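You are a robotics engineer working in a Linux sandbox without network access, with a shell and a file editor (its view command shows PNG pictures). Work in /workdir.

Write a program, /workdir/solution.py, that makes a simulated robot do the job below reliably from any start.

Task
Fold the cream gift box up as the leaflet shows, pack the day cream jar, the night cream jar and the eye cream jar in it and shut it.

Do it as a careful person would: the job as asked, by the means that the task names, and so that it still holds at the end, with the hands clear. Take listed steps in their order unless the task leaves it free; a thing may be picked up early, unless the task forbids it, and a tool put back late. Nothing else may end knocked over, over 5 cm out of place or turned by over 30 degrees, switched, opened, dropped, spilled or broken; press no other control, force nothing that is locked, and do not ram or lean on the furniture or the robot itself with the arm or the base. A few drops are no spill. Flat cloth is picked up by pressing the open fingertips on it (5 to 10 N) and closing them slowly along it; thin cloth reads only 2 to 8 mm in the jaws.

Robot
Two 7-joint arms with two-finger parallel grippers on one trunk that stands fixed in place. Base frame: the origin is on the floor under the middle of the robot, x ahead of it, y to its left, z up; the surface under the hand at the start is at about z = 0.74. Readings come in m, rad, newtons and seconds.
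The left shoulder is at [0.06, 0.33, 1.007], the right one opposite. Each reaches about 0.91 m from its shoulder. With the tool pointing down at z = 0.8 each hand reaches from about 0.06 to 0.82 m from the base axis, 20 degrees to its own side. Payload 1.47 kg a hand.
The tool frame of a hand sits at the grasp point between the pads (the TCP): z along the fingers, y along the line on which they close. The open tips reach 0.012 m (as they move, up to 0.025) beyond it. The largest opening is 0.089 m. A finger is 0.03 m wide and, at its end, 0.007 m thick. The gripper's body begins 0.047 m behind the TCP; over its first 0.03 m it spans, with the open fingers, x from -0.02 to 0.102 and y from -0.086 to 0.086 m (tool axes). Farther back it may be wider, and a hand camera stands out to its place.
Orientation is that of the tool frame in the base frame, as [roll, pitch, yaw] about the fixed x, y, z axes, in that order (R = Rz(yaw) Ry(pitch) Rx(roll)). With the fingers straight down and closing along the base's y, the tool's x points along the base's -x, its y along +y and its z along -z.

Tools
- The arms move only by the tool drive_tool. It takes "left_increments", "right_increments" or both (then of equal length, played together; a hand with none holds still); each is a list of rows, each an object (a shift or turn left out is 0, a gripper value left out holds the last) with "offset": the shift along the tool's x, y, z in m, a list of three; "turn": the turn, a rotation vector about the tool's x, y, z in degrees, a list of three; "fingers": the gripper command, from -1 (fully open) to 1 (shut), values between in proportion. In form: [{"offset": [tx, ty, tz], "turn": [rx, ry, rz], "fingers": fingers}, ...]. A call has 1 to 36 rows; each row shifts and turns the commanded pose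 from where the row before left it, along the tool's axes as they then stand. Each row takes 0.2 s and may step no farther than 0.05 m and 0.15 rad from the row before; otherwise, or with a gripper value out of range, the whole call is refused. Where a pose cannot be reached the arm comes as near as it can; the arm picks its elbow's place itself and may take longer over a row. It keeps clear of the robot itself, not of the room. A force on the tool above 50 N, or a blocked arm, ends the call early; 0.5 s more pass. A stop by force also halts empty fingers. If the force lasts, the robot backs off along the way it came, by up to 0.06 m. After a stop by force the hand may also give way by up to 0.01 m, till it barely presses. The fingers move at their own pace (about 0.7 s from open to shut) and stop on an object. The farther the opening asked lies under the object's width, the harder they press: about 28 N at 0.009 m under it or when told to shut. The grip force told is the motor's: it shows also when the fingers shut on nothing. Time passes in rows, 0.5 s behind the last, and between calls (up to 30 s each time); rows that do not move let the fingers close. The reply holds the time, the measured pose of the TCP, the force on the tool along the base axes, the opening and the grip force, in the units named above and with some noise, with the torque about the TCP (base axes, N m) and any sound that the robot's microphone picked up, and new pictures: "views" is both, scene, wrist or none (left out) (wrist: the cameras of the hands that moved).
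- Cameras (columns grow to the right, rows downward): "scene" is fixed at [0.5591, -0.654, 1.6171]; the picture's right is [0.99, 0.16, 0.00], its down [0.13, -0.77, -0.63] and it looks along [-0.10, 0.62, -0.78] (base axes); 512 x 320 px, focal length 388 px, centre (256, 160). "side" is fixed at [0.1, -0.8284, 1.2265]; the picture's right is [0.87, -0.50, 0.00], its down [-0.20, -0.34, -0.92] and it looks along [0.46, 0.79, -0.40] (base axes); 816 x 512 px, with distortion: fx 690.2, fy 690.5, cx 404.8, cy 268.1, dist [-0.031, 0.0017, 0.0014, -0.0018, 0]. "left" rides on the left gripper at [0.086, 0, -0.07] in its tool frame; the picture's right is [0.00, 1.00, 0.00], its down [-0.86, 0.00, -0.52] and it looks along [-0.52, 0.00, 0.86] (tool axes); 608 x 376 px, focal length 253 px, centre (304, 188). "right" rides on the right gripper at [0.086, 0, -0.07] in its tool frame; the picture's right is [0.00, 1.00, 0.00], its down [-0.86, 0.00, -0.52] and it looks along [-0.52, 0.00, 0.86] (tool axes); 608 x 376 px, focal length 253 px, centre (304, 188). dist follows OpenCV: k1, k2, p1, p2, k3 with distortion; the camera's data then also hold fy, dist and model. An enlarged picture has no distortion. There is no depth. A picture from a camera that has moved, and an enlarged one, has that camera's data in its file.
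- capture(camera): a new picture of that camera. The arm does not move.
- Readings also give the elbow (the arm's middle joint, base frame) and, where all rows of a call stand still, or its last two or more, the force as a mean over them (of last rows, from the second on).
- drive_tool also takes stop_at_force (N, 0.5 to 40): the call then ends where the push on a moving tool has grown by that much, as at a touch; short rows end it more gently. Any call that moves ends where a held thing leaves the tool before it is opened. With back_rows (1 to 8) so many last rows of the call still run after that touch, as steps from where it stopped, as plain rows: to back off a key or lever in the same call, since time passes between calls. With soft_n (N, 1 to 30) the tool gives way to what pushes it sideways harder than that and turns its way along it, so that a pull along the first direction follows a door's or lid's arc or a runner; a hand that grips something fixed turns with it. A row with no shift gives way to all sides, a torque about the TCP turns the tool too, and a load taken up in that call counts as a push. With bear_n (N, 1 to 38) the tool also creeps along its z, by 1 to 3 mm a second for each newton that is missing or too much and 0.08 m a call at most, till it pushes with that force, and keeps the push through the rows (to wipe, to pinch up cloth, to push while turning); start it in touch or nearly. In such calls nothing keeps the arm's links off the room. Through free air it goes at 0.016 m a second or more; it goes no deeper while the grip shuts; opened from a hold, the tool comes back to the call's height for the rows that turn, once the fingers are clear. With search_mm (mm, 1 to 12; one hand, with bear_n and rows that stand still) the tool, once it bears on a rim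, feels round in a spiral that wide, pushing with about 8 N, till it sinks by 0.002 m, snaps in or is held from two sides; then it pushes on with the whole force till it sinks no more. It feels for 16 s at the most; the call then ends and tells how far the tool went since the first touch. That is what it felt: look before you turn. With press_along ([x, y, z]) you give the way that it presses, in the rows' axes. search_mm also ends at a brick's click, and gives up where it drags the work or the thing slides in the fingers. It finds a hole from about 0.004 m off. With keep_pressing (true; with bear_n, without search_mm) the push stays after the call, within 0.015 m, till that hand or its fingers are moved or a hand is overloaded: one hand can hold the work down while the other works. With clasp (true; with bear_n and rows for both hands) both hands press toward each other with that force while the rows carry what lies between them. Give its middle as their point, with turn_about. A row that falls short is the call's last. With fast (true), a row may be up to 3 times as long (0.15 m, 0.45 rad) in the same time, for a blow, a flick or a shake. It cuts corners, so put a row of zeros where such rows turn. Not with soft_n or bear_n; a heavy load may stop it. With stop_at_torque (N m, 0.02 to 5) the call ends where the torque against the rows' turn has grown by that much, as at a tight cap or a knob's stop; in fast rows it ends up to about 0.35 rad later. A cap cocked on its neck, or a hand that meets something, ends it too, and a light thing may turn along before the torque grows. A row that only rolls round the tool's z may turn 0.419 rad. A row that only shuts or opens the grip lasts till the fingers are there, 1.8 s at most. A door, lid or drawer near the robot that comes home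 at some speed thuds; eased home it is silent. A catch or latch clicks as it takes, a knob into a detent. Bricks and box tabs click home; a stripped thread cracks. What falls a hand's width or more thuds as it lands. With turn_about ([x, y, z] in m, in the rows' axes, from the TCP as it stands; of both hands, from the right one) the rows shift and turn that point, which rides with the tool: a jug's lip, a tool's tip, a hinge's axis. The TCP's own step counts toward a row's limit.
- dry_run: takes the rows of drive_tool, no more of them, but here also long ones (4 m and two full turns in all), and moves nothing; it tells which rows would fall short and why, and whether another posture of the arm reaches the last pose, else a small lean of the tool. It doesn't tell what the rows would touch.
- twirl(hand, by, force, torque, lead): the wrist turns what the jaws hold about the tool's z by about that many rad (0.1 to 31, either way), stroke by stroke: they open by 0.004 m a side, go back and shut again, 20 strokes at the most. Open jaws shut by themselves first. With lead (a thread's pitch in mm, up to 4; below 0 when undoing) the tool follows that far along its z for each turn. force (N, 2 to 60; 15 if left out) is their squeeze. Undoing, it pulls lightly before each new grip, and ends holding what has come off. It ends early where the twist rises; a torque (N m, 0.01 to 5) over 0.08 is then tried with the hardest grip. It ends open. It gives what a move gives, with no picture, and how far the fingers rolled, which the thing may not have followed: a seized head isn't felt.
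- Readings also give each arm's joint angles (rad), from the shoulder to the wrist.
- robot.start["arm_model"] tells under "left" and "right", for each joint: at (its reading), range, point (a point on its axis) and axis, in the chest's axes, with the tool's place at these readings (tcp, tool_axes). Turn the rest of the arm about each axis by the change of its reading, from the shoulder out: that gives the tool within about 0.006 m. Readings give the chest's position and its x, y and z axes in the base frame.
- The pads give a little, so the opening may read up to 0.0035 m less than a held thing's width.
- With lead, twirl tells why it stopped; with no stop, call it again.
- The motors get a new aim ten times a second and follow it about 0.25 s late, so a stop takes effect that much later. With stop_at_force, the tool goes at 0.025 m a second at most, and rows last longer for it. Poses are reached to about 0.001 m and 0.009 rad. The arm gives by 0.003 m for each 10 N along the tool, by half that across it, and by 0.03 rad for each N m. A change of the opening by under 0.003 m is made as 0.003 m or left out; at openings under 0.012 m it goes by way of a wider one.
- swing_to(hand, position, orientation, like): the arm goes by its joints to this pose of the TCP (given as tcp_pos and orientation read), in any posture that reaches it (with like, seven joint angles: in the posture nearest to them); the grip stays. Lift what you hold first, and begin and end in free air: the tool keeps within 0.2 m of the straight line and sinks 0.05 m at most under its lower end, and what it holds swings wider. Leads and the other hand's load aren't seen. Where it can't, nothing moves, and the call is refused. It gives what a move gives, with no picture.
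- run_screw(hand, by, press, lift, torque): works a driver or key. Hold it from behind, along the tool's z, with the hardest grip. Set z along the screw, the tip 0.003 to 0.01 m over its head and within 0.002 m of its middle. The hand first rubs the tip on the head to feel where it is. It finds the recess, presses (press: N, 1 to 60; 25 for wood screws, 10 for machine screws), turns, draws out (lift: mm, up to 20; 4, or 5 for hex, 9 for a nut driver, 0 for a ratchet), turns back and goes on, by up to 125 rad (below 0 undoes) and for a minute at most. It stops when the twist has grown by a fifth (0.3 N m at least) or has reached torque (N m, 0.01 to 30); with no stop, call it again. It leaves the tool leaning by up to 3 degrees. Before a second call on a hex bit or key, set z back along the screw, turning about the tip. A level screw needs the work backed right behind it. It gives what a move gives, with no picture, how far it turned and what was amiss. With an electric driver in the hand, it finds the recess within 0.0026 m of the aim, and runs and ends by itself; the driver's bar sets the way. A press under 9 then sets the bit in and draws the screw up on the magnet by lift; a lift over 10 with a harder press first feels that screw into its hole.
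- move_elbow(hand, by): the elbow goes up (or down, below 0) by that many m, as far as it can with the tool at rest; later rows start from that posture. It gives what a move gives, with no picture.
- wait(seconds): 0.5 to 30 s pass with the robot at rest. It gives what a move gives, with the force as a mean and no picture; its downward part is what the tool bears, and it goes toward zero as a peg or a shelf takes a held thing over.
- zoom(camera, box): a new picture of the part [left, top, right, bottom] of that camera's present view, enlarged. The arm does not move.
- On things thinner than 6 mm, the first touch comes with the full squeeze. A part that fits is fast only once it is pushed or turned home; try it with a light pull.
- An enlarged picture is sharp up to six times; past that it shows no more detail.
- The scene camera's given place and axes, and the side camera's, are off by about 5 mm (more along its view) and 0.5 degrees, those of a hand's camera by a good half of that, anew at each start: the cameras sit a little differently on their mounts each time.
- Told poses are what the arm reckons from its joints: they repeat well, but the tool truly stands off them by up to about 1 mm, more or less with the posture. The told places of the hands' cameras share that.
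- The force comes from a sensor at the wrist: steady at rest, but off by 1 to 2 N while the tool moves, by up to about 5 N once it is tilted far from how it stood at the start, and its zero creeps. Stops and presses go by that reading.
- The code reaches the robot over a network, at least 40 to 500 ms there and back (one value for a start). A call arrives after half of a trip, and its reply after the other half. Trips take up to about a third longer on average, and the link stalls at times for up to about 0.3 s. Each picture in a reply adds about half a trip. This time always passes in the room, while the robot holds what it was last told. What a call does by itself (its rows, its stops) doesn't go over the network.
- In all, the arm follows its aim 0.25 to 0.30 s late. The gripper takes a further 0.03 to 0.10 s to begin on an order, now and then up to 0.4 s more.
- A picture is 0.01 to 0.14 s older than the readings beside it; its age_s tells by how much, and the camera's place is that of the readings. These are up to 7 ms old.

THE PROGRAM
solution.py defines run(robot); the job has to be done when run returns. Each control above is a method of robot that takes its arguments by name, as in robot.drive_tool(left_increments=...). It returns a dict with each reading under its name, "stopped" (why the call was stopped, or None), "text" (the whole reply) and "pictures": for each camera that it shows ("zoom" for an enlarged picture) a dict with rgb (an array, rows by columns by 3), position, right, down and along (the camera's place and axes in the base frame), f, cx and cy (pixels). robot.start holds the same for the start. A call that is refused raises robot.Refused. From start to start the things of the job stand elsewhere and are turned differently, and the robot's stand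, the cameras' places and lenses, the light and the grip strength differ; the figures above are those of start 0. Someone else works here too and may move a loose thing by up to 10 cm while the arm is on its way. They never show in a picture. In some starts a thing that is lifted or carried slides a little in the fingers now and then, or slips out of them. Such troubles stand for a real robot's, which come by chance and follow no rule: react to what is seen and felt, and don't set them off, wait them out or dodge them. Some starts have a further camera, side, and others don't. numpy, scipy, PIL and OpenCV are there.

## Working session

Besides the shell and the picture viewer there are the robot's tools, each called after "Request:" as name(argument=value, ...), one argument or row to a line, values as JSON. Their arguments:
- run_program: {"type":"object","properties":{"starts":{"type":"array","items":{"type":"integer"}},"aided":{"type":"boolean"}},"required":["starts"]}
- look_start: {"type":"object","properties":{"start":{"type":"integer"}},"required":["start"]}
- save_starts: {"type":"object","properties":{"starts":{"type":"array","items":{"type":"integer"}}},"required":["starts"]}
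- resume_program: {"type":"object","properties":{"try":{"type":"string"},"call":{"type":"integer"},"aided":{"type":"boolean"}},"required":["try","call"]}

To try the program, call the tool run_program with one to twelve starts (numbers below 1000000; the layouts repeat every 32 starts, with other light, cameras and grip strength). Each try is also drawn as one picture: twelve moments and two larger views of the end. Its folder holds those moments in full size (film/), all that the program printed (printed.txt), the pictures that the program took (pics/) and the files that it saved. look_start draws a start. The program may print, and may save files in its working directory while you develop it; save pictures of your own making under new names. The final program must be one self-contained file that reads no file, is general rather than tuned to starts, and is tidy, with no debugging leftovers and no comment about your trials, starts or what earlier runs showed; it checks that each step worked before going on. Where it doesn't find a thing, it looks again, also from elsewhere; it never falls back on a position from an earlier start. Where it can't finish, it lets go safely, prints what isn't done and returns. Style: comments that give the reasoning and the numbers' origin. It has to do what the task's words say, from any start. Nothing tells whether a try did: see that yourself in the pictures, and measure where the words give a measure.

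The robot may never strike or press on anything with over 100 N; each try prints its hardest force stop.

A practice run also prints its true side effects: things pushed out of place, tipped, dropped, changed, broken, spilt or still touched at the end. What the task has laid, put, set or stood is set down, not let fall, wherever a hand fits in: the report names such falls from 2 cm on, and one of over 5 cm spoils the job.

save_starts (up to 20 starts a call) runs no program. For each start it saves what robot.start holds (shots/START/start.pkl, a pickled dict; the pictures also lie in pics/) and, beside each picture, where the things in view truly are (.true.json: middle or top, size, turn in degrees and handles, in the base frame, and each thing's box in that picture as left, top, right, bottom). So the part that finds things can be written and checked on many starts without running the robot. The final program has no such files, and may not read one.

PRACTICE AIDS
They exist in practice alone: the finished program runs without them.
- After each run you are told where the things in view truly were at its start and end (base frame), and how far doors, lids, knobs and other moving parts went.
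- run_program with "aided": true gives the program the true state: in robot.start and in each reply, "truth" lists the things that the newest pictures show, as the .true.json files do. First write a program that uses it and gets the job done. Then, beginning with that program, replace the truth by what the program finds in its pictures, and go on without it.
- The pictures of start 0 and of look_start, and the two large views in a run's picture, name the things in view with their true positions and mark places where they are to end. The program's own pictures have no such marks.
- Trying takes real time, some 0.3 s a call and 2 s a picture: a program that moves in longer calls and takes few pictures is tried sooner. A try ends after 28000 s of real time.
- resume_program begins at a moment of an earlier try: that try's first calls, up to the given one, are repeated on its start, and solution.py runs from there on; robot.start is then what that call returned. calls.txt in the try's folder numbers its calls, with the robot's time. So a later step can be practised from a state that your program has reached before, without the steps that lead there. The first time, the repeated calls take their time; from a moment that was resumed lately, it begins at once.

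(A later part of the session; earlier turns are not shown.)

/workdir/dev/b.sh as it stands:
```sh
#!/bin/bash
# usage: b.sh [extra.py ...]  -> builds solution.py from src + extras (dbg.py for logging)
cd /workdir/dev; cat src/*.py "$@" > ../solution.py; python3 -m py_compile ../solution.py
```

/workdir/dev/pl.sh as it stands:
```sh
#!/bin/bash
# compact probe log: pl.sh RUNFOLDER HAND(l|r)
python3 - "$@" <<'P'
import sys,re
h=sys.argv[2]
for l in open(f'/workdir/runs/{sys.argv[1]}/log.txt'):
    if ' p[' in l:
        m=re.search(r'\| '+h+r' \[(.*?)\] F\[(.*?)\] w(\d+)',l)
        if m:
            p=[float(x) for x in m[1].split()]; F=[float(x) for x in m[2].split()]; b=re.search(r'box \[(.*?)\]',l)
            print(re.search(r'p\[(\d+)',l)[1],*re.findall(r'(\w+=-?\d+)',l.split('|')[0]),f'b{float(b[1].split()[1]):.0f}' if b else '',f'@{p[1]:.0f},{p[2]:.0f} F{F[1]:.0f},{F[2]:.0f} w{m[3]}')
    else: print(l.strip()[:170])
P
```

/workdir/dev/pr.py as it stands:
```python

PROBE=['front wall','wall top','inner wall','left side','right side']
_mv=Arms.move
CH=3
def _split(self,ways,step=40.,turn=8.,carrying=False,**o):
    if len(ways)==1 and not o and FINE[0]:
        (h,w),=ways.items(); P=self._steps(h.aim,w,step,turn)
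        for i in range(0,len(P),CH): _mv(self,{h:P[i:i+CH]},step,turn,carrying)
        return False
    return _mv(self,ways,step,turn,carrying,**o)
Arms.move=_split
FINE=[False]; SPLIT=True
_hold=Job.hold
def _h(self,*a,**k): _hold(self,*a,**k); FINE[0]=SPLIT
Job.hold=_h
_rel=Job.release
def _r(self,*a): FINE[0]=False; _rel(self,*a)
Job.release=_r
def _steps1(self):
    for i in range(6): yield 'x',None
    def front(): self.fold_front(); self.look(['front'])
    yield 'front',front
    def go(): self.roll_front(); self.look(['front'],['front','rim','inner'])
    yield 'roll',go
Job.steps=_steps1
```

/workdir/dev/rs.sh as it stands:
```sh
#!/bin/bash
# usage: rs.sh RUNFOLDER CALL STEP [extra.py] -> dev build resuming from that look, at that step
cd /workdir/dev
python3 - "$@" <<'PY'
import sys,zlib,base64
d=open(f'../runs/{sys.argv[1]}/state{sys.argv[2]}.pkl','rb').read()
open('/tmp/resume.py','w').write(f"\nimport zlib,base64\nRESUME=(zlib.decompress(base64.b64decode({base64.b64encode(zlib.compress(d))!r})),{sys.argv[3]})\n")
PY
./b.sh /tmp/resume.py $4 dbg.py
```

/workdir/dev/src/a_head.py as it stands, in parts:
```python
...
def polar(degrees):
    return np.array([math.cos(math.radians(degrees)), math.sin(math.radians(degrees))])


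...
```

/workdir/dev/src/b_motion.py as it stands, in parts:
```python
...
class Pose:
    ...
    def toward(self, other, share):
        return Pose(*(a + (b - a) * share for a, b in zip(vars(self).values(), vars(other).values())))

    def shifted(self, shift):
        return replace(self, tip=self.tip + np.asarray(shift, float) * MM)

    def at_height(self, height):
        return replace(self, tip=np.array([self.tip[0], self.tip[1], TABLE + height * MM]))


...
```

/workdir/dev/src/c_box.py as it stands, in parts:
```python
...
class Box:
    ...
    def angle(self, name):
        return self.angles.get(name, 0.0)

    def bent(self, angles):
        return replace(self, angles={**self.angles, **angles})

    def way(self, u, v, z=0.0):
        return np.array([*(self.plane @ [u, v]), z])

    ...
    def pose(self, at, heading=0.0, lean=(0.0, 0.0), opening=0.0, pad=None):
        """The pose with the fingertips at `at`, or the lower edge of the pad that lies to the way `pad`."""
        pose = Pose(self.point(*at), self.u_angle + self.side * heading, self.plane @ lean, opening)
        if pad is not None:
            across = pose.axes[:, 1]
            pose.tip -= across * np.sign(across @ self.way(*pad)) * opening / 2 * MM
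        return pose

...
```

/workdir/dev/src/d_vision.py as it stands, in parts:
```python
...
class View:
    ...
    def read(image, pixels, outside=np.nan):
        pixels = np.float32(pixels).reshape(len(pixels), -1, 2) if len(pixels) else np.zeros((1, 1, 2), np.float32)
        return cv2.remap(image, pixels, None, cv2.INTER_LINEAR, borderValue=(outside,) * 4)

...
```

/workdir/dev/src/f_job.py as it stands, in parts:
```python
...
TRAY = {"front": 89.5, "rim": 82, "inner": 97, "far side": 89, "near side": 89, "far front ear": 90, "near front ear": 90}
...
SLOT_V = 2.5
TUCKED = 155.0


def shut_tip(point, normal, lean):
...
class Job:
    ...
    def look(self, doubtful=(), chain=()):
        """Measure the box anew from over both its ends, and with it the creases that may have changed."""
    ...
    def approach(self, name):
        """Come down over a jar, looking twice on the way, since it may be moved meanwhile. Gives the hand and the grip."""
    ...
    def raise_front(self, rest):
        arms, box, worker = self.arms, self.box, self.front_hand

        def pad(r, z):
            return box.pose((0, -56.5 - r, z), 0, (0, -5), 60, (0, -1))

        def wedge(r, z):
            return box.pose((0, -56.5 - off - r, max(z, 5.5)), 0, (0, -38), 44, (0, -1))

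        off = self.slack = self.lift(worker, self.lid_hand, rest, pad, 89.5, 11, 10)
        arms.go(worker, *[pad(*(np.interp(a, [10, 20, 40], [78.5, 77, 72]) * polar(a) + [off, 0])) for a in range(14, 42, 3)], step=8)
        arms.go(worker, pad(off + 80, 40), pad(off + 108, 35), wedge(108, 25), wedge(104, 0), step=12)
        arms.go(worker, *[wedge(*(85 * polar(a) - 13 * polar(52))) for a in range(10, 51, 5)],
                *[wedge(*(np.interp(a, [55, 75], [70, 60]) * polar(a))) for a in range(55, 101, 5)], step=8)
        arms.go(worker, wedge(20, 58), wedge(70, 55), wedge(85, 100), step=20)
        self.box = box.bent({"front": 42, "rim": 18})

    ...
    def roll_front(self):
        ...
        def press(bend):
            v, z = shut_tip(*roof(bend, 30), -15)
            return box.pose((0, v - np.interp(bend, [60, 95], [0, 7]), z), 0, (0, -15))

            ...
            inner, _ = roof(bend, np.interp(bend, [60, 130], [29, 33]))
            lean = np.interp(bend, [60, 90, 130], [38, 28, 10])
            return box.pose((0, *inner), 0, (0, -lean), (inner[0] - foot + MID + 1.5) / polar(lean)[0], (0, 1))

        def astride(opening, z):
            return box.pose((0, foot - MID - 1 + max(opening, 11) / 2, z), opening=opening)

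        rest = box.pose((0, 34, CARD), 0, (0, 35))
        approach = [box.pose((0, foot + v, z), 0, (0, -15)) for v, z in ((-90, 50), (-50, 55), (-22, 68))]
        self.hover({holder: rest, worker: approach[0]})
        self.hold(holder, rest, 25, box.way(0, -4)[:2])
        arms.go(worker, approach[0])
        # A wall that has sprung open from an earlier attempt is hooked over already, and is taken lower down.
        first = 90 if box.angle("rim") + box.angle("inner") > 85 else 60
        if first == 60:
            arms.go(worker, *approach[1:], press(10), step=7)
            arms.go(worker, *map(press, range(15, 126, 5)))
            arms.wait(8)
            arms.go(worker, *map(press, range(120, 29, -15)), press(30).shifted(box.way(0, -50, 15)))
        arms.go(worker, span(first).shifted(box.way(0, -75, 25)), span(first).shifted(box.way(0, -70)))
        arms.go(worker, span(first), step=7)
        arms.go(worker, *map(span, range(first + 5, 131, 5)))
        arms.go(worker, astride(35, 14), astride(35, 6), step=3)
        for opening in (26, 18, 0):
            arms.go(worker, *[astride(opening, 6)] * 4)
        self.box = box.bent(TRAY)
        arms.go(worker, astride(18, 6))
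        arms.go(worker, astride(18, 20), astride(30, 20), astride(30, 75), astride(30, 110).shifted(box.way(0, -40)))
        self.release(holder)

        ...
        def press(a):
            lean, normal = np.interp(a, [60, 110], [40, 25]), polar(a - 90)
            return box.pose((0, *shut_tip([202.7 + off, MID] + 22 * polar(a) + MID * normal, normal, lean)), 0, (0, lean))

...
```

```bash
cd /workdir/dev; cp -r src src_bak047; python3 - <<'E'
p='src/f_job.py'; s=open(p).read()
def rep(a,b):
    global s
    assert s.count(a)==1,(s.count(a),a)
    s=s.replace(a,b)
rep("*[wedge(*(np.interp(a, [55, 75], [70, 60]) * polar(a))) for a in range(55, 101, 5)], step=8)","*[wedge(*(WR(a) * polar(a))) for a in range(55, 101, 5)], step=8)")
rep("wedge(20, 58), wedge(70, 55)","wedge(20, WR(90) - 2), wedge(70, 55)")
rep("TUCKED = 155.0\n","TUCKED = 155.0\nWR = lambda a: 71\n")
rep("((-90, 50), (-50, 55), (-22, 68))","((-90, 50), (-50, 52), (-22, 60), (-5, 66))")
rep("""        # A wall that has sprung open from an earlier attempt is hooked over already, and is taken lower down.
        first = 90 if box.angle("rim") + box.angle("inner") > 85 else 60
        if first == 60:
            arms.go(worker, *approach[1:], press(10), step=7)
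            arms.go(worker, *map(press, range(15, 126, 5)))
""","""        # A wall that has sprung open from an earlier attempt is hooked over already, and is taken lower down.
        hook = box.angle("rim") + box.angle("inner")
        first = 60 if hook < 55 else min(round(hook) + 10, 90)
        if hook < 55:
            arms.go(worker, *approach[1:], press(50), step=5)
            arms.go(worker, *map(press, range(55, 126, 5)))
""")
rep("""        self.box = box.bent(TRAY)
        arms.go(worker, astride(18, 6))
        arms.go(worker, astride(18, 20), astride(30, 20), astride(30, 75), astride(30, 110).shifted(box.way(0, -40)))
""","""        if hook >= 55 and arms.clicks < 2:
            arms.go(worker, astride(16, 6), astride(16, 18))
            arms.go(worker, *[astride(0, 18)] * 4)
            arms.go(worker, astride(0, 0), astride(0, 12), step=3)
        self.box = box.bent(TRAY)
        wide = box.pose((0, foot + 28, 15), opening=70, pad=(0, 1))
        arms.go(worker, astride(18, worker.aim.height))
        arms.go(worker, *[astride(18, 15).toward(wide, share) for share in (0, 0.25, 0.5, 0.75, 1, 1)])
        arms.go(worker, wide.at_height(75), wide.at_height(110).shifted(box.way(0, -40)), step=20)
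""")
open(p,'w').write(s)
E
python3 mock2.py 8 46 2>&1 | cut -c1-170 | grep "roll\|front wall\|rror"
cat > pr2.py <<'E'

WR=lambda a: np.interp(a, [55, 75], [70, 60])
CH=4
E
cat pr.py pr2.py > /tmp/pr.py; ./rs.sh 047_start31 170 6 /tmp/pr.py
```

```text
46 fold up the front wall t=329 hands 37 knuckle1/plate-1/160 | table 22 right/carrier1 | card 27 left/carrier-1/base/151 | reach 603 left/146
46 roll the front wall ov t=389 hands 13 knuckle1/knuckle-1/182 | table 24 left/carrier-1 | card -8 right/carrier21/inner/181 | reach 603 left/167
```

Request:
resume_program(
  try="047_start31",
  call=168,
  aided=true,
)

```text
start 31: the program ran to its end; ended at 496 s after 163 calls; force stops 0; side effects: none; picture: runs/049_start31/film.png
truly, at the start (base frame, m): cream gift box middle [0.446, 0.06, 0.741], turned 66.0 degrees; day cream jar middle [0.646, 0.346, 0.752], turned -16.0 degrees; cream gift box inside top [0.445, 0.061, 0.743], turned 66.0 degrees; night cream jar middle [0.4, -0.149, 0.752], turned 114.0 degrees; eye cream jar middle [0.543, -0.247, 0.752], turned -129.0 degrees; cream gift box left front ear middle [0.474, -0.075, 0.741], turned to -0.0 degrees (shut 90.0, open 0.0); cream gift box left side middle [0.401, -0.043, 0.741], turned to 0.0 degrees (shut 90.0, open 0.0); cream gift box wall top middle [0.541, 0.019, 0.741], turned to -0.0 degrees (shut 90.0, open 0.0); cream gift box inner wall middle [0.563, 0.009, 0.741], turned to -0.0 degrees (shut 90.0, open 0.0); cream gift box front wall middle [0.518, 0.029, 0.741], turned to -0.0 degrees (shut 90.0, open 0.0); cream gift box left back ear middle [0.33, -0.012, 0.741], turned to 0.0 degrees (shut 90.0, open 0.0); cream gift box right back ear middle [0.42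, 0.195, 0.741], turned to 0.0 degrees (shut 90.0, open 0.0); cream gift box right lid wing middle [0.346, 0.216, 0.741], turned to 0.0 degrees (shut 90.0, open 0.0); cream gift box right side middle [0.492, 0.164, 0.741], turned to 0.0 degrees (shut 90.0, open 0.0); cream gift box back wall middle [0.375, 0.092, 0.741], turned to -0.0 degrees (shut 90.0, open 0.0); cream gift box right front ear middle [0.565, 0.132, 0.741], turned to -0.0 degrees (shut 90.0, open 0.0)
truly, at the end (base frame, m): cream gift box middle [0.465, -0.041, 0.741], turned 0.0 degrees; day cream jar middle [0.646, 0.346, 0.752], turned -16.0 degrees; cream gift box inside top [0.465, -0.039, 0.743], turned 0.0 degrees; night cream jar middle [0.328, -0.23, 0.752], turned 114.0 degrees; eye cream jar middle [0.553, -0.261, 0.752], turned -129.0 degrees; cream gift box wall top middle [0.465, -0.094, 0.785], turned to 79.2 degrees (shut 90.0, open 0.0); cream gift box front wall middle [0.465, -0.097, 0.763], turned to 89.4 degrees (shut 90.0, open 0.0); cream gift box inner wall middle [0.465, -0.09, 0.765], turned to 99.6 degrees (shut 90.0, open 0.0); cream gift box right front ear middle [0.53, -0.094, 0.764], turned to 89.5 degrees (shut 90.0, open 0.0); cream gift box lid middle [0.465, 0.111, 0.742], turned to -0.0 degrees (shut 90.0, open 0.0); cream gift box lid flap middle [0.465, 0.179, 0.742], turned to -0.0 degrees (shut 90.0, open 0.0); cream gift box left front ear middle [0.4, -0.094, 0.763], turned to 89.5 degrees (shut 90.0, open 0.0); cream gift box right back ear middle [0.533, 0.014, 0.763], turned to 86.7 degrees (shut 90.0, open 0.0); cream gift box right lid wing middle [0.568, 0.113, 0.742], turned to 0.0 degrees (shut 90.0, open 0.0); cream gift box back wall middle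 [0.465, 0.038, 0.742], turned to 0.0 degrees (shut 90.0, open 0.0); cream gift box right side middle [0.557, -0.041, 0.763], turned to 88.7 degrees (shut 90.0, open 0.0)
truly, parts that move: cream gift box left front ear turns from 90 (shut) to 0 (open) degrees: -0 at the start, -0 to 89.9 on the way, 89.5 at the end; cream gift box left side turns from 90 (shut) to 0 (open) degrees: 0 at the start, 0 to 90 on the way, 89.1 at the end; cream gift box wall top turns from 90 (shut) to 0 (open) degrees: -0 at the start, -0 to 96.7 on the way, 79.2 at the end; cream gift box inner wall turns from 90 (shut) to 0 (open) degrees: -0 at the start, -1.2 to 108.8 on the way, 99.6 at the end; cream gift box front wall turns from 90 (shut) to 0 (open) degrees: -0 at the start, -0 to 89.9 on the way, 89.4 at the end; cream gift box left back ear turns from 90 (shut) to 0 (open) degrees: 0 at the start, 0 to 86.3 on the way, 86.2 at the end; cream gift box right back ear turns from 90 (shut) to 0 (open) degrees: 0 at the start, 0 to 86.9 on the way, 86.7 at the end; cream gift box right lid wing turns from 90 (shut) to 0 (open) degrees: 0 at the start, 0 to 0 on the way, 0 at the end
The box is folded, packed and shut. Its tabs weren't heard to click home.
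```

```bash
cd /workdir/dev; sed -i "s/^P$/P/" pl.sh; cat > pc.sh <<'E'
#!/bin/bash
./pl.sh $1 $2 | sed 's/ ls=[0-9]*//; s/ rs=[0-9]*//; s/fw=//; s/ wt=/\//; s/ iw=/\//; s/-0\b/0/g' | awk '{k=$2 $4} k!=p{print} {p=k}'
E
chmod +x pc.sh; ./pc.sh 049_start31 r | sed -n '/look at/,$p'
```

```text
[207] t=400 look at [465.8 -38.9] 90.1 agree 0.94 err [0.8 1.5] 0.1 front=30(43) rim=38(18) ffe=87(104) fbe=87(90) nfe=88(90) nbe=86(86)
== 7 roll
211 30/38/1 b-1 @-148,110 F-1,0 w0
215 30/38/1 b-1 @-149,110 F0,0 w0
216 29/38/1 b-2 @-149,110 F0,0 w0
217 29/38/1 b-2 @-149,50 F0,0 w0
218 29/38/1 b-2 @-132,50 F-1,0 w0
219 35/41/2 b-2 @-114,52 F-2,0 w0
220 46/50/3 b-2 @-96,57 F-3,1 w0
221 59/53/3 b-2 @-77,62 F-2,0 w0
222 70/54/4 b-2 @-60,67 F-2,1 w0
223 79/54/4 b-2 @-44,71 F-2,1 w0
224 82/54/5 b-2 @-35,73 F-1,2 w0
225 82/64/11 b-2 @-28,63 F-1,4 w0
226 81/79/11 b-2 @-27,53 F1,5 w0
227 79/94/12 b-2 @-28,44 F1,8 w0
228 81/83/35 b-2 @-28,38 F1,11 w0
230 72/69/26 b-3 @-28,58 F-1,1 w0
231 47/48/20 b-3 @-72,87 F0,0 w0
232 47/48/20 b-3 @-97,96 F0,0 w0
233 47/48/20 b-3 @-116,53 F-1,1 w41
234 52/53/20 b-3 @-88,53 F-1,1 w42
235 69/58/21 b-3 @-60,53 F-2,1 w41
236 83/49/20 b-3 @-48,53 F-4,1 w42
237 84/62/22 b-3 @-44,44 F-2,3 w45
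238 84/75/29 b-3 @-42,33 F-1,2 w45
239 86/86/34 b-3 @-43,26 F0,3 w40
240 87/91/38 b-3 @-44,22 F3,3 w36
241 88/97/45 b-3 @-44,13 F1,3 w35
242 88/97/44 b-3 @-44,7 F2,2 w36
243 88/96/58 b-3 @-48,5 F3,0 w28
244 88/86/77 b-3 @-50,6 F4,0 w22
245 90/72/109 b-3 @-57,6 F-1,0 w9
246 90/77/101 b-3 @-53,6 F0,0 w18
247 89/78/100 b-3 @-64,16 F0,0 w57
248 89/79/100 b-3 @-67,16 F0,0 w70
249 89/79/100 b-3 @-80,86 F0,0 w70
250 89/79/100 b-3 @-107,110 F0,0 w70
[257] t=495 look at [465.3 -40.2] 90.1 agree 1.00 err [0.2 0.5] 0.2 front=89(92) rim=79(82) inner=100(97) fs=89(89) ffe=90(90)
!! The box is folded, packed and shut. Its tabs weren't heard to click home.
```

```bash
cd /workdir/dev; echo "CH=4" > pr2.py; cat pr.py pr2.py > /tmp/pr.py; ./rs.sh 047_start31 170 6 /tmp/pr.py
```

```text
(no output)
```

Request:
resume_program(
  try="047_start31",
  call=168,
  aided=true,
)

```text
start 31: the program ran to its end; ended at 495 s after 163 calls; force stops 0; side effects: none; picture: runs/050_start31/film.png
truly, at the start (base frame, m): cream gift box middle [0.446, 0.06, 0.741], turned 66.0 degrees; day cream jar middle [0.646, 0.346, 0.752], turned -16.0 degrees; cream gift box inside top [0.445, 0.061, 0.743], turned 66.0 degrees; night cream jar middle [0.4, -0.149, 0.752], turned 114.0 degrees; eye cream jar middle [0.543, -0.247, 0.752], turned -129.0 degrees; cream gift box left front ear middle [0.474, -0.075, 0.741], turned to -0.0 degrees (shut 90.0, open 0.0); cream gift box left side middle [0.401, -0.043, 0.741], turned to 0.0 degrees (shut 90.0, open 0.0); cream gift box wall top middle [0.541, 0.019, 0.741], turned to -0.0 degrees (shut 90.0, open 0.0); cream gift box inner wall middle [0.563, 0.009, 0.741], turned to -0.0 degrees (shut 90.0, open 0.0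); cream gift box front wall middle [0.518, 0.029, 0.741], turned to -0.0 degrees (shut 90.0, open 0.0); cream gift box left back ear middle [0.33, -0.012, 0.741], turned to 0.0 degrees (shut 90.0, open 0.0); cream gift box right back ear middle [0.42, 0.195, 0.741], turned to 0.0 degrees (shut 90.0, open 0.0); cream gift box right lid wing middle [0.346, 0.216, 0.741], turned to 0.0 degrees (shut 90.0, open 0.0); cream gift box right side middle [0.492, 0.164, 0.741], turned to 0.0 degrees (shut 90.0, open 0.0); cream gift box back wall middle [0.375, 0.092, 0.741], turned to -0.0 degrees (shut 90.0, open 0.0); cream gift box right front ear middle [0.565, 0.132, 0.741], turned to -0.0 degrees (shut 90.0, open 0.0)
truly, at the end (base frame, m): cream gift box middle [0.465, -0.042, 0.741], turned 0.0 degrees; day cream jar middle [0.646, 0.346, 0.752], turned -16.0 degrees; cream gift box inside top [0.465, -0.04, 0.743], turned 0.0 degrees; night cream jar middle [0.328, -0.23, 0.752], turned 114.0 degrees; eye cream jar middle [0.553, -0.261, 0.752], turned -129.0 degrees; cream gift box wall top middle [0.465, -0.095, 0.785], turned to 80.6 degrees (shut 90.0, open 0.0); cream gift box front wall middle [0.465, -0.098, 0.763], turned to 89.4 degrees (shut 90.0, open 0.0); cream gift box inner wall middle [0.465, -0.091, 0.764], turned to 98.3 degrees (shut 90.0, open 0.0); cream gift box right front ear middle [0.53, -0.095, 0.764], turned to 89.5 degrees (shut 90.0, open 0.0); cream gift box lid middle [0.466, 0.11, 0.742], turned to -0.1 degrees (shut 90.0, open 0.0); cream gift box lid flap middle [0.466, 0.178, 0.742], turned to -0.0 degrees (shut 90.0, open 0.0); cream gift box left front ear middle [0.4, -0.095, 0.764], turned to 89.5 degrees (shut 90.0, open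 0.0); cream gift box right back ear middle [0.533, 0.013, 0.763], turned to 86.8 degrees (shut 90.0, open 0.0); cream gift box right lid wing middle [0.568, 0.112, 0.742], turned to 0.0 degrees (shut 90.0, open 0.0); cream gift box back wall middle [0.465, 0.037, 0.742], turned to 0.1 degrees (shut 90.0, open 0.0); cream gift box right side middle [0.557, -0.042, 0.763], turned to 88.6 degrees (shut 90.0, open 0.0)
truly, parts that move: cream gift box left front ear turns from 90 (shut) to 0 (open) degrees: -0 at the start, -0 to 102 on the way, 89.5 at the end; cream gift box left side turns from 90 (shut) to 0 (open) degrees: 0 at the start, 0 to 90.2 on the way, 88.8 at the end; cream gift box wall top turns from 90 (shut) to 0 (open) degrees: -0 at the start, -0 to 98.1 on the way, 80.6 at the end; cream gift box inner wall turns from 90 (shut) to 0 (open) degrees: -0 at the start, -1.4 to 109 on the way, 98.3 at the end; cream gift box front wall turns from 90 (shut) to 0 (open) degrees: -0 at the start, -0.1 to 92.1 on the way, 89.4 at the end; cream gift box left back ear turns from 90 (shut) to 0 (open) degrees: 0 at the start, 0 to 86.3 on the way, 86.2 at the end; cream gift box right back ear turns from 90 (shut) to 0 (open) degrees: 0 at the start, 0 to 86.9 on the way, 86.8 at the end; cream gift box right lid wing turns from 90 (shut) to 0 (open) degrees: 0 at the start, 0 to 0 on the way, 0 at the end
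The box is folded, packed and shut.
```

```bash
cd /workdir/dev; ./pc.sh 050_start31 r | sed -n '/off/,$p' | tr '\n' ';'; cat > pr3.py <<'E'
CH=4
def _steps1(self):
    for i in range(7): yield 'x',None
    def go(): self.roll_front(); self.look(['front'],['front','rim','inner'])
    yield 'roll',go
    yield 'tabs',self.seat_tabs
Job.steps=_steps1
E
cat pr.py pr3.py > /tmp/pr.py; ./rs.sh 047_start31 253 7 /tmp/pr.py
```

```text
[185] off 2.9;186 6/15/14 b-2 @-108,33 F-13,4 w62;187 2/44/15 b-2 @-94,46 F-7,4 w61;188 1/18/-1 b-2 @-84,50 F0,0 w60;189 1/18/-1 b-2 @-119,41 F0,0 w60;190 1/18/-1 b-2 @-142,38 F-1,0 w53;191 1/18/-1 b-2 @-148,29 F-1,1 w44;192 1/18/-1 b-2 @-146,20 F-1,1 w44;193 1/20/1 b-2 @-118,20 F-2,1 w44;194 11/31/5 b-2 @-108,45 F-2,0 w44;195 30/36/6 b-2 @-89,68 F-3,0 w44;196 48/40/7 b-2 @-68,81 F-4,2 w44;197 69/40/7 b-2 @-42,86 F-3,3 w44;198 80/40/7 b-2 @-30,85 F-2,3 w44;199 38/20/2 b-2 @-96,74 F-1,1 w44;200 38/20/2 b-2 @-127,114 F-1,1 w44;201 38/20/1 b-2 @-127,114 F-1,1 w44;[207] t=398 look at [465.1 -39.1] 90.1 agree 1.00 err [0.1 1.6] 0.1 front=38(40) rim=20(18) ffe=88(104) fbe=87(90) nfe=88(90) nbe=86(86);== 7 roll;211 38/20/1 b-2 @-149,111 F-1,0 w0;215 38/20/1 b-2 @-150,110 F-1,0 w0;216 37/20/1 b-3 @-150,110 F-1,0 w0;217 37/20/1 b-3 @-149,51 F0,1 w0;218 37/20/1 b-3 @-131,51 F-1,0 w0;219 47/21/1 b-3 @-114,52 F-1,0 w0;220 61/23/2 b-3 @-95,57 F-2,0 w0;221 75/25/2 b-3 @-76,62 F-2,0 w0;222 84/27/3 b-3 @-60,68 F-2,0 w0;223 91/32/4 b-3 @-43,71 F-3,1 w0;224 92/36/6 b-3 @-34,74 F-3,1 w0;225 92/46/14 b-3 @-27,65 F-1,6 w0;226 90/57/23 b-3 @-25,55 F2,7 w0;227 87/82/22 b-3 @-27,44 F1,5 w0;228 87/96/21 b-3 @-28,37 F1,5 w0;230 78/74/12 b-3 @-27,58 F-1,1 w0;231 52/57/9 b-3 @-71,88 F-1,0 w0;232 52/57/9 b-3 @-96,96 F-1,0 w0;233 52/57/9 b-3 @-115,53 F-1,1 w41;234 55/59/9 b-3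 @-87,53 F-1,1 w42;235 73/63/9 b-3 @-59,53 F-1,1 w41;236 86/57/9 b-3 @-47,54 F-3,2 w42;237 86/70/11 b-3 @-43,44 F-3,3 w45;238 88/83/14 b-3 @-41,35 F-1,2 w45;239 88/96/17 b-3 @-42,27 F0,3 w40;240 88/98/25 b-3 @-43,25 F0,6 w37;241 89/98/40 b-3 @-44,16 F-2,6 w35;242 89/98/42 b-3 @-43,9 F0,5 w36;243 88/97/57 b-3 @-48,6 F1,0 w27;244 88/88/74 b-3 @-50,6 F2,0 w22;245 90/71/109 b-4 @-57,7 F-2,1 w9;246 89/79/100 b-4 @-52,7 F-1,0 w18;247 89/80/99 b-4 @-63,16 F0,0 w58;248 89/80/99 b-4 @-66,16 F0,0 w70;249 89/80/99 b-4 @-80,87 F0,0 w70;250 89/80/98 b-4 @-106,110 F0,0 w70;[251] TEXT heard: click, click;251 89/81/98 b-3 @-106,110 F0,0 w70;[257] t=494 look at [465.4 -41.2] 90.0 agree 1.00 err [0.5 0.5] 0.1 front=89(92) rim=81(82) inner=98(97) fs=89(89) ffe=90(90);!! The box is folded, packed and shut.;
```

Request:
resume_program(
  try="047_start31",
  call=251,
  aided=true,
)

```text
start 31: the program ran to its end; ended at 559 s after 73 calls; force stops 0; side effects: none; picture: runs/051_start31/film.png
truly, at the start (base frame, m): cream gift box middle [0.446, 0.06, 0.741], turned 66.0 degrees; day cream jar middle [0.646, 0.346, 0.752], turned -16.0 degrees; cream gift box inside top [0.445, 0.061, 0.743], turned 66.0 degrees; night cream jar middle [0.4, -0.149, 0.752], turned 114.0 degrees; eye cream jar middle [0.543, -0.247, 0.752], turned -129.0 degrees; cream gift box left front ear middle [0.474, -0.075, 0.741], turned to -0.0 degrees (shut 90.0, open 0.0); cream gift box left side middle [0.401, -0.043, 0.741], turned to 0.0 degrees (shut 90.0, open 0.0); cream gift box wall top middle [0.541, 0.019, 0.741], turned to -0.0 degrees (shut 90.0, open 0.0); cream gift box inner wall middle [0.563, 0.009, 0.741], turned to -0.0 degrees (shut 90.0, open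 0.0); cream gift box front wall middle [0.518, 0.029, 0.741], turned to -0.0 degrees (shut 90.0, open 0.0); cream gift box left back ear middle [0.33, -0.012, 0.741], turned to 0.0 degrees (shut 90.0, open 0.0); cream gift box right back ear middle [0.42, 0.195, 0.741], turned to 0.0 degrees (shut 90.0, open 0.0); cream gift box right lid wing middle [0.346, 0.216, 0.741], turned to 0.0 degrees (shut 90.0, open 0.0); cream gift box right side middle [0.492, 0.164, 0.741], turned to 0.0 degrees (shut 90.0, open 0.0); cream gift box back wall middle [0.375, 0.092, 0.741], turned to -0.0 degrees (shut 90.0, open 0.0); cream gift box right front ear middle [0.565, 0.132, 0.741], turned to -0.0 degrees (shut 90.0, open 0.0)
truly, at the end (base frame, m): cream gift box middle [0.466, -0.042, 0.741], turned 0.0 degrees; day cream jar middle [0.646, 0.346, 0.752], turned -16.0 degrees; cream gift box inside top [0.466, -0.04, 0.743], turned 0.0 degrees; night cream jar middle [0.328, -0.23, 0.752], turned 114.0 degrees; eye cream jar middle [0.553, -0.261, 0.752], turned -129.0 degrees; cream gift box wall top middle [0.466, -0.095, 0.785], turned to 80.1 degrees (shut 90.0, open 0.0); cream gift box front wall middle [0.466, -0.098, 0.763], turned to 89.4 degrees (shut 90.0, open 0.0); cream gift box inner wall middle [0.466, -0.091, 0.765], turned to 98.9 degrees (shut 90.0, open 0.0); cream gift box right front ear middle [0.531, -0.095, 0.764], turned to 89.5 degrees (shut 90.0, open 0.0); cream gift box lid middle [0.467, 0.11, 0.742], turned to -0.1 degrees (shut 90.0, open 0.0); cream gift box lid flap middle [0.467, 0.178, 0.742], turned to -0.0 degrees (shut 90.0, open 0.0); cream gift box left front ear middle [0.401, -0.095, 0.764], turned to 89.5 degrees (shut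 90.0, open 0.0); cream gift box right back ear middle [0.534, 0.013, 0.763], turned to 86.6 degrees (shut 90.0, open 0.0); cream gift box right lid wing middle [0.569, 0.112, 0.742], turned to 0.0 degrees (shut 90.0, open 0.0); cream gift box back wall middle [0.467, 0.037, 0.742], turned to 0.1 degrees (shut 90.0, open 0.0); cream gift box right side middle [0.558, -0.042, 0.763], turned to 88.7 degrees (shut 90.0, open 0.0)
truly, parts that move: cream gift box left front ear turns from 90 (shut) to 0 (open) degrees: -0 at the start, -0 to 108.4 on the way, 89.5 at the end; cream gift box left side turns from 90 (shut) to 0 (open) degrees: 0 at the start, 0 to 91 on the way, 88.7 at the end; cream gift box wall top turns from 90 (shut) to 0 (open) degrees: -0 at the start, -0 to 80.6 on the way, 80.1 at the end; cream gift box inner wall turns from 90 (shut) to 0 (open) degrees: -0 at the start, -1.3 to 111.5 on the way, 98.9 at the end; cream gift box front wall turns from 90 (shut) to 0 (open) degrees: -0 at the start, -0 to 91.4 on the way, 89.4 at the end; cream gift box left back ear turns from 90 (shut) to 0 (open) degrees: 0 at the start, 0 to 86.3 on the way, 86.1 at the end; cream gift box right back ear turns from 90 (shut) to 0 (open) degrees: 0 at the start, 0 to 86.9 on the way, 86.6 at the end; cream gift box right lid wing turns from 90 (shut) to 0 (open) degrees: 0 at the start, 0 to 0 on the way, 0 at the end
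The box is folded, packed and shut.
```

```bash
cd /workdir/dev; ./pc.sh 051_start31 r | cut -c1-150 | tr '\n' ';'
```

```text
== 7 roll;257 52/48/63 b-1 @-150,111 F0,1 w0;261 52/48/63 b-1 @-150,110 F0,0 w0;263 52/48/63 b-2 @-149,50 F0,0 w0;264 52/48/63 b-2 @-112,38 F-1,1 w45;265 55/49/63 b-2 @-84,38 F-1,1 w45;266 59/49/64 b-2 @-57,38 F-1,0 w45;267 82/48/63 b-2 @-43,38 F-4,2 w46;268 83/50/66 b-2 @-42,30 F-3,3 w43;269 86/57/76 b-2 @-44,22 F-1,2 w35;270 87/60/80 b-2 @-44,12 F0,2 w35;271 87/60/80 b-2 @-44,7 F-1,2 w36;272 88/56/97 b-2 @-47,5 F2,0 w27;[273] STOP stopped in row 4 (right hand): the held thing left the tool; the commanded pose is now the measured one;273 89/64/102 b-2 @-51,6 F2,-1 w19;274 89/66/102 b-2 @-53,6 F3,0 w19;275 90/70/110 b-2 @-56,6 F2,2 w9;276 90/71/108 b-3 @-55,18 F0,0 w16;277 90/71/109 b-3 @-56,18 F0,3 w9;278 90/72/109 b-3 @-56,18 F-6,29 w9;[279] TEXT heard: click, click;279 90/81/100 b-3 @-56,16 F-4,23 w10;281 89/80/99 b-3 @-53,11 F0,0 w18;282 89/80/99 b-3 @-64,15 F0,0 w57;283 89/80/99 b-3 @-67,15 F0,0 w70;284 89/80/99 b-3 @-79,86 F0,1 w70;285 89/80/99 b-3 @-107,110 F0,0 w70;[292] t=558 look at [466.6 -41.3] 89.9 agree 1.00 err [0.5 0.4] 0.0 front=89(92) rim=80(82) inner=99(97) fs=89(89) ffe=90(90) fbe=87(90) nfe=90(90);== 8 tabs;!! The box is folded, packed and shut.;
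```

```bash
cd /workdir/dev; ls; cat b.sh; wc -l src/*.py; cat src/a_head.py src/b_motion.py
```

```text
b.sh
dbg.py
devlib.py
e1.py
e2.py
e3.py
e4.py
e5.py
e6.py
e7.py
f1.py
f2.py
f3.py
f4.py
f5.py
f6.py
f7.py
fk.py
hs.py
jarv.py
lay.py
lib0.py
maps.pkl
mock.py
mock2.py
mont.py
pc.sh
pl.sh
pr.py
pr2.py
pr3.py
probe_lid.py
probe_lid2.py
probe_roll.py
probe_roll2.py
pt1.py
rect.py
rs.sh
shove.py
src
src_bak034
src_bak047
stat1.py
steps.py
sumlog.py
survey.pkl
vlib.py
vt1.py
vt10.py
vt11.py
vt2.py
vt3.py
vt4.py
vt5.py
vt6.py
vt7.py
vt8.py
vt9.py
#!/bin/bash
# usage: b.sh [extra.py ...]  -> builds solution.py from src + extras (dbg.py for logging)
cd /workdir/dev; cat src/*.py "$@" > ../solution.py; python3 -m py_compile ../solution.py
   38 src/a_head.py
  183 src/b_motion.py
   98 src/c_box.py
  328 src/d_vision.py
  118 src/e_plan.py
  728 src/f_job.py
 1493 total
import contextlib
import itertools
import math
import re
from dataclasses import dataclass, field, replace

import cv2
import numpy as np
from scipy.optimize import least_squares
from scipy.spatial.transform import Rotation

MM = 0.001
TABLE = 0.740
CARD = 2.9
MID = CARD / 2
WIDEST = 88.8
MOST_ROWS = 36
POSTURE = [0.25, 0.15, 0, 1.9, 0, 1.7, 0.25]


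class Failure(Exception):
    """A step that could not be done."""


def turn_of(rotvec):
    return cv2.Rodrigues(np.asarray(rotvec, float))[0]


def rotvec_of(matrix):
    return Rotation.from_matrix(matrix).as_rotvec()


def polar(degrees):
    return np.array([math.cos(math.radians(degrees)), math.sin(math.radians(degrees))])


def wrapped(degrees):
    return (degrees + 180.0) % 360.0 - 180.0


def tip_length(opening):
    """How far the fingertips stand out beyond the TCP (mm); the linkage draws them back as it opens."""
    return float(np.interp(opening, [0, 22, 44, 60, 75, WIDEST], [24.3, 24.7, 23.5, 20.8, 17.0, 12.3]))


@dataclass
class Pose:
    """A hand pointing roughly down.

    tip      the point midway between the fingertips (base frame, m)
    heading  the way to which the hand's camera stands out (degrees from the base's x)
    lean     the way to which the gripper's body leans, times the angle (degrees)
    opening  between the pads (mm)
    """
    tip: np.ndarray
    heading: float
    lean: np.ndarray
    opening: float

    @property
    def axes(self):
        lean, heading = np.radians(self.lean), math.radians(self.heading)
        return turn_of([-lean[1], lean[0], 0.0]) @ turn_of([0.0, 0.0, heading]) @ np.diag([1.0, -1.0, -1.0])

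    @property
    def tcp(self):
        return self.tip - self.axes[:, 2] * tip_length(self.opening) * MM

    @property
    def height(self):
        return (self.tip[2] - TABLE) / MM

    def toward(self, other, share):
        return Pose(*(a + (b - a) * share for a, b in zip(vars(self).values(), vars(other).values())))

    def shifted(self, shift):
        return replace(self, tip=self.tip + np.asarray(shift, float) * MM)

    def at_height(self, height):
        return replace(self, tip=np.array([self.tip[0], self.tip[1], TABLE + height * MM]))


class Hand:
    def __init__(self, name, side):
        self.name, self.side = name, side
        self.shoulder = np.array([0.06, 0.33 * side])
        self.aim = None
        self.mount = np.zeros(6)
        self.unload = np.zeros(3)

    def reach(self, pose):
        wrist = pose.tip - pose.axes[:, 2] * 0.27
        return float(np.linalg.norm(wrist[:2] - self.shoulder))


class Arms:
    def __init__(self, robot):
        self.robot = robot
        self.reply = robot.start
        self.left, self.right = Hand("left", 1), Hand("right", -1)
        self.hands = (self.left, self.right)
        self.clicks = 0
        for hand in self.hands:
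            hand.aim = self.measured(hand)

    def measured(self, hand):
        axes = Rotation.from_euler("xyz", self.reply[hand.name + "_orientation"]).as_matrix()
        opening = self.opening(hand) if hand.aim is None else hand.aim.opening
        up = -axes[:, 2]
        lean = up[:2] / max(np.linalg.norm(up[:2]), 1e-9) * math.acos(min(up[2], 1.0))
        ahead = turn_of([lean[1], -lean[0], 0.0]) @ axes[:, 0]
        middle = -40.0 * hand.side
        heading = middle + wrapped(math.degrees(math.atan2(ahead[1], ahead[0])) - middle)
        tip = np.array(self.reply[hand.name + "_tcp_pos"]) + axes[:, 2] * tip_length(opening) * MM
        return Pose(tip, heading, np.degrees(lean), opening)

    def opening(self, hand):
        return self.reply[hand.name + "_width"] / MM

    def force(self, hand):
        return np.array(self.reply[hand.name + "_force"], float)

    def trust_readings(self, *hands):
        for hand in hands:
            hand.aim = self.measured(hand)

    @staticmethod
    def _steps(start, way, step, turn):
        poses = []
        for goal in way:
            swing = abs(goal.heading - start.heading) + np.linalg.norm(goal.lean - start.lean)
            shift = max(np.linalg.norm(goal.tip - start.tip), np.linalg.norm(goal.tcp - start.tcp)) / MM
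            count = max(1, math.ceil(shift / step - 1e-6), math.ceil(swing / turn - 1e-6))
            poses += [start.toward(goal, (i + 1) / count) for i in range(count)]
            start = goal
        return poses

    @staticmethod
    def _rows(hand, poses):
        rows = []
        for pose in poses:
            axes = hand.aim.axes
            rows.append({"offset": (axes.T @ (pose.tcp - hand.aim.tcp)).tolist(),
                         "turn": np.degrees(rotvec_of(axes.T @ pose.axes)).tolist()})
            if abs(pose.opening - hand.aim.opening) > 1e-6:
                rows[-1]["fingers"] = float(np.clip(1 - 2 * pose.opening / WIDEST, -1, 1))
            hand.aim = pose
        return rows

    def _call(self, tool, **arguments):
        try:
            self.reply = {**self.reply, **getattr(self.robot, tool)(**arguments)}
        except self.robot.Refused as refusal:
            self.trust_readings(*self.hands)
            raise Failure(f"the robot refused a move ({refusal})") from refusal
        self.clicks += "".join(re.findall(r"heard:.*", self.reply["text"])).count("click")
        return self.reply

    def move(self, ways, step=40.0, turn=8.0, carrying=False, **options):
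        """Drive each hand through its poses, by at most `step` mm and `turn` degrees a row.

        Tells whether the touch that stop_at_force asks for ended the move; any other stop is a Failure.
        """
        setbacks = 0
        while all(ways.values()):
            plans = {hand: self._steps(hand.aim, way, step, turn) for hand, way in ways.items()}
            count = max(map(len, plans.values()))
            plans = {hand: plan + plan[-1:] * (count - len(plan)) for hand, plan in plans.items()}
            played = min(count, MOST_ROWS)
            rows = {hand.name + "_increments": self._rows(hand, plan[:played]) for hand, plan in plans.items()}
            reply = self._call("drive_tool", **rows, **options)
            stopped = reply["stopped"] or ""
            trouble = stopped or "".join(re.findall(r"out of reach.*", reply["text"]))
            if trouble:
                # The call ended at that row, and the next one starts from where the hands really are.
                row = re.search(r"row (\d+)", trouble)
                played = min(int(row.group(1)), played) if row else 1
                for hand, plan in plans.items():
                    hand.aim = plan[played - 1]
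                self.trust_readings(*plans)
                lost = "left the tool" in stopped
                if stopped and not lost and "stop_at_force" in options:
                    return True
                # Card that brushes both pads and slides off counts as a lost load, and a row just out of
                # reach only cuts a corner: neither is a reason to give up, unless it goes on and on.
                setbacks += 1
                if setbacks > 8 or (carrying if lost else stopped):
                    raise Failure(trouble)
                played -= lost  # the hand lags, so it hasn't got to the end of that row
            ways = {hand: plan[played:] for hand, plan in plans.items()}
        return False

    def go(self, hand, *way, **options):
        return self.move({hand: way}, **options)

    def swing(self, hand, pose):
        """Go to a pose by the joints, into a posture with the elbow up and the wrist in the middle of its range."""
        self._call("swing_to", hand=hand.name, position=pose.tcp.tolist(), like=POSTURE,
                   orientation=Rotation.from_matrix(pose.axes).as_euler("xyz").tolist())
        self.trust_readings(hand)

    def untwist(self):
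        """Where the upper arm passes the vertical, the first and third joints can wind up against each other.

        Left so, the first would run into its stop on the next long reach. Both hands must be well up.
        """
        for hand in self.hands:
            if abs(self.reply[hand.name + "_joint angles"][0] - POSTURE[0]) > 0.7:
                with contextlib.suppress(Failure):
                    self.swing(hand, hand.aim)

    def wait(self, seconds):
        self._call("wait", seconds=seconds)

    def settle(self, *hands):
        """In free air a hand comes to rest on its commanded pose, which clears any error in the reckoning."""
        self.wait(0.5)
        self.trust_readings(*hands)

    def picture(self, hand):
        return self._call("capture", camera=hand.name)["pictures"][hand.name]
```

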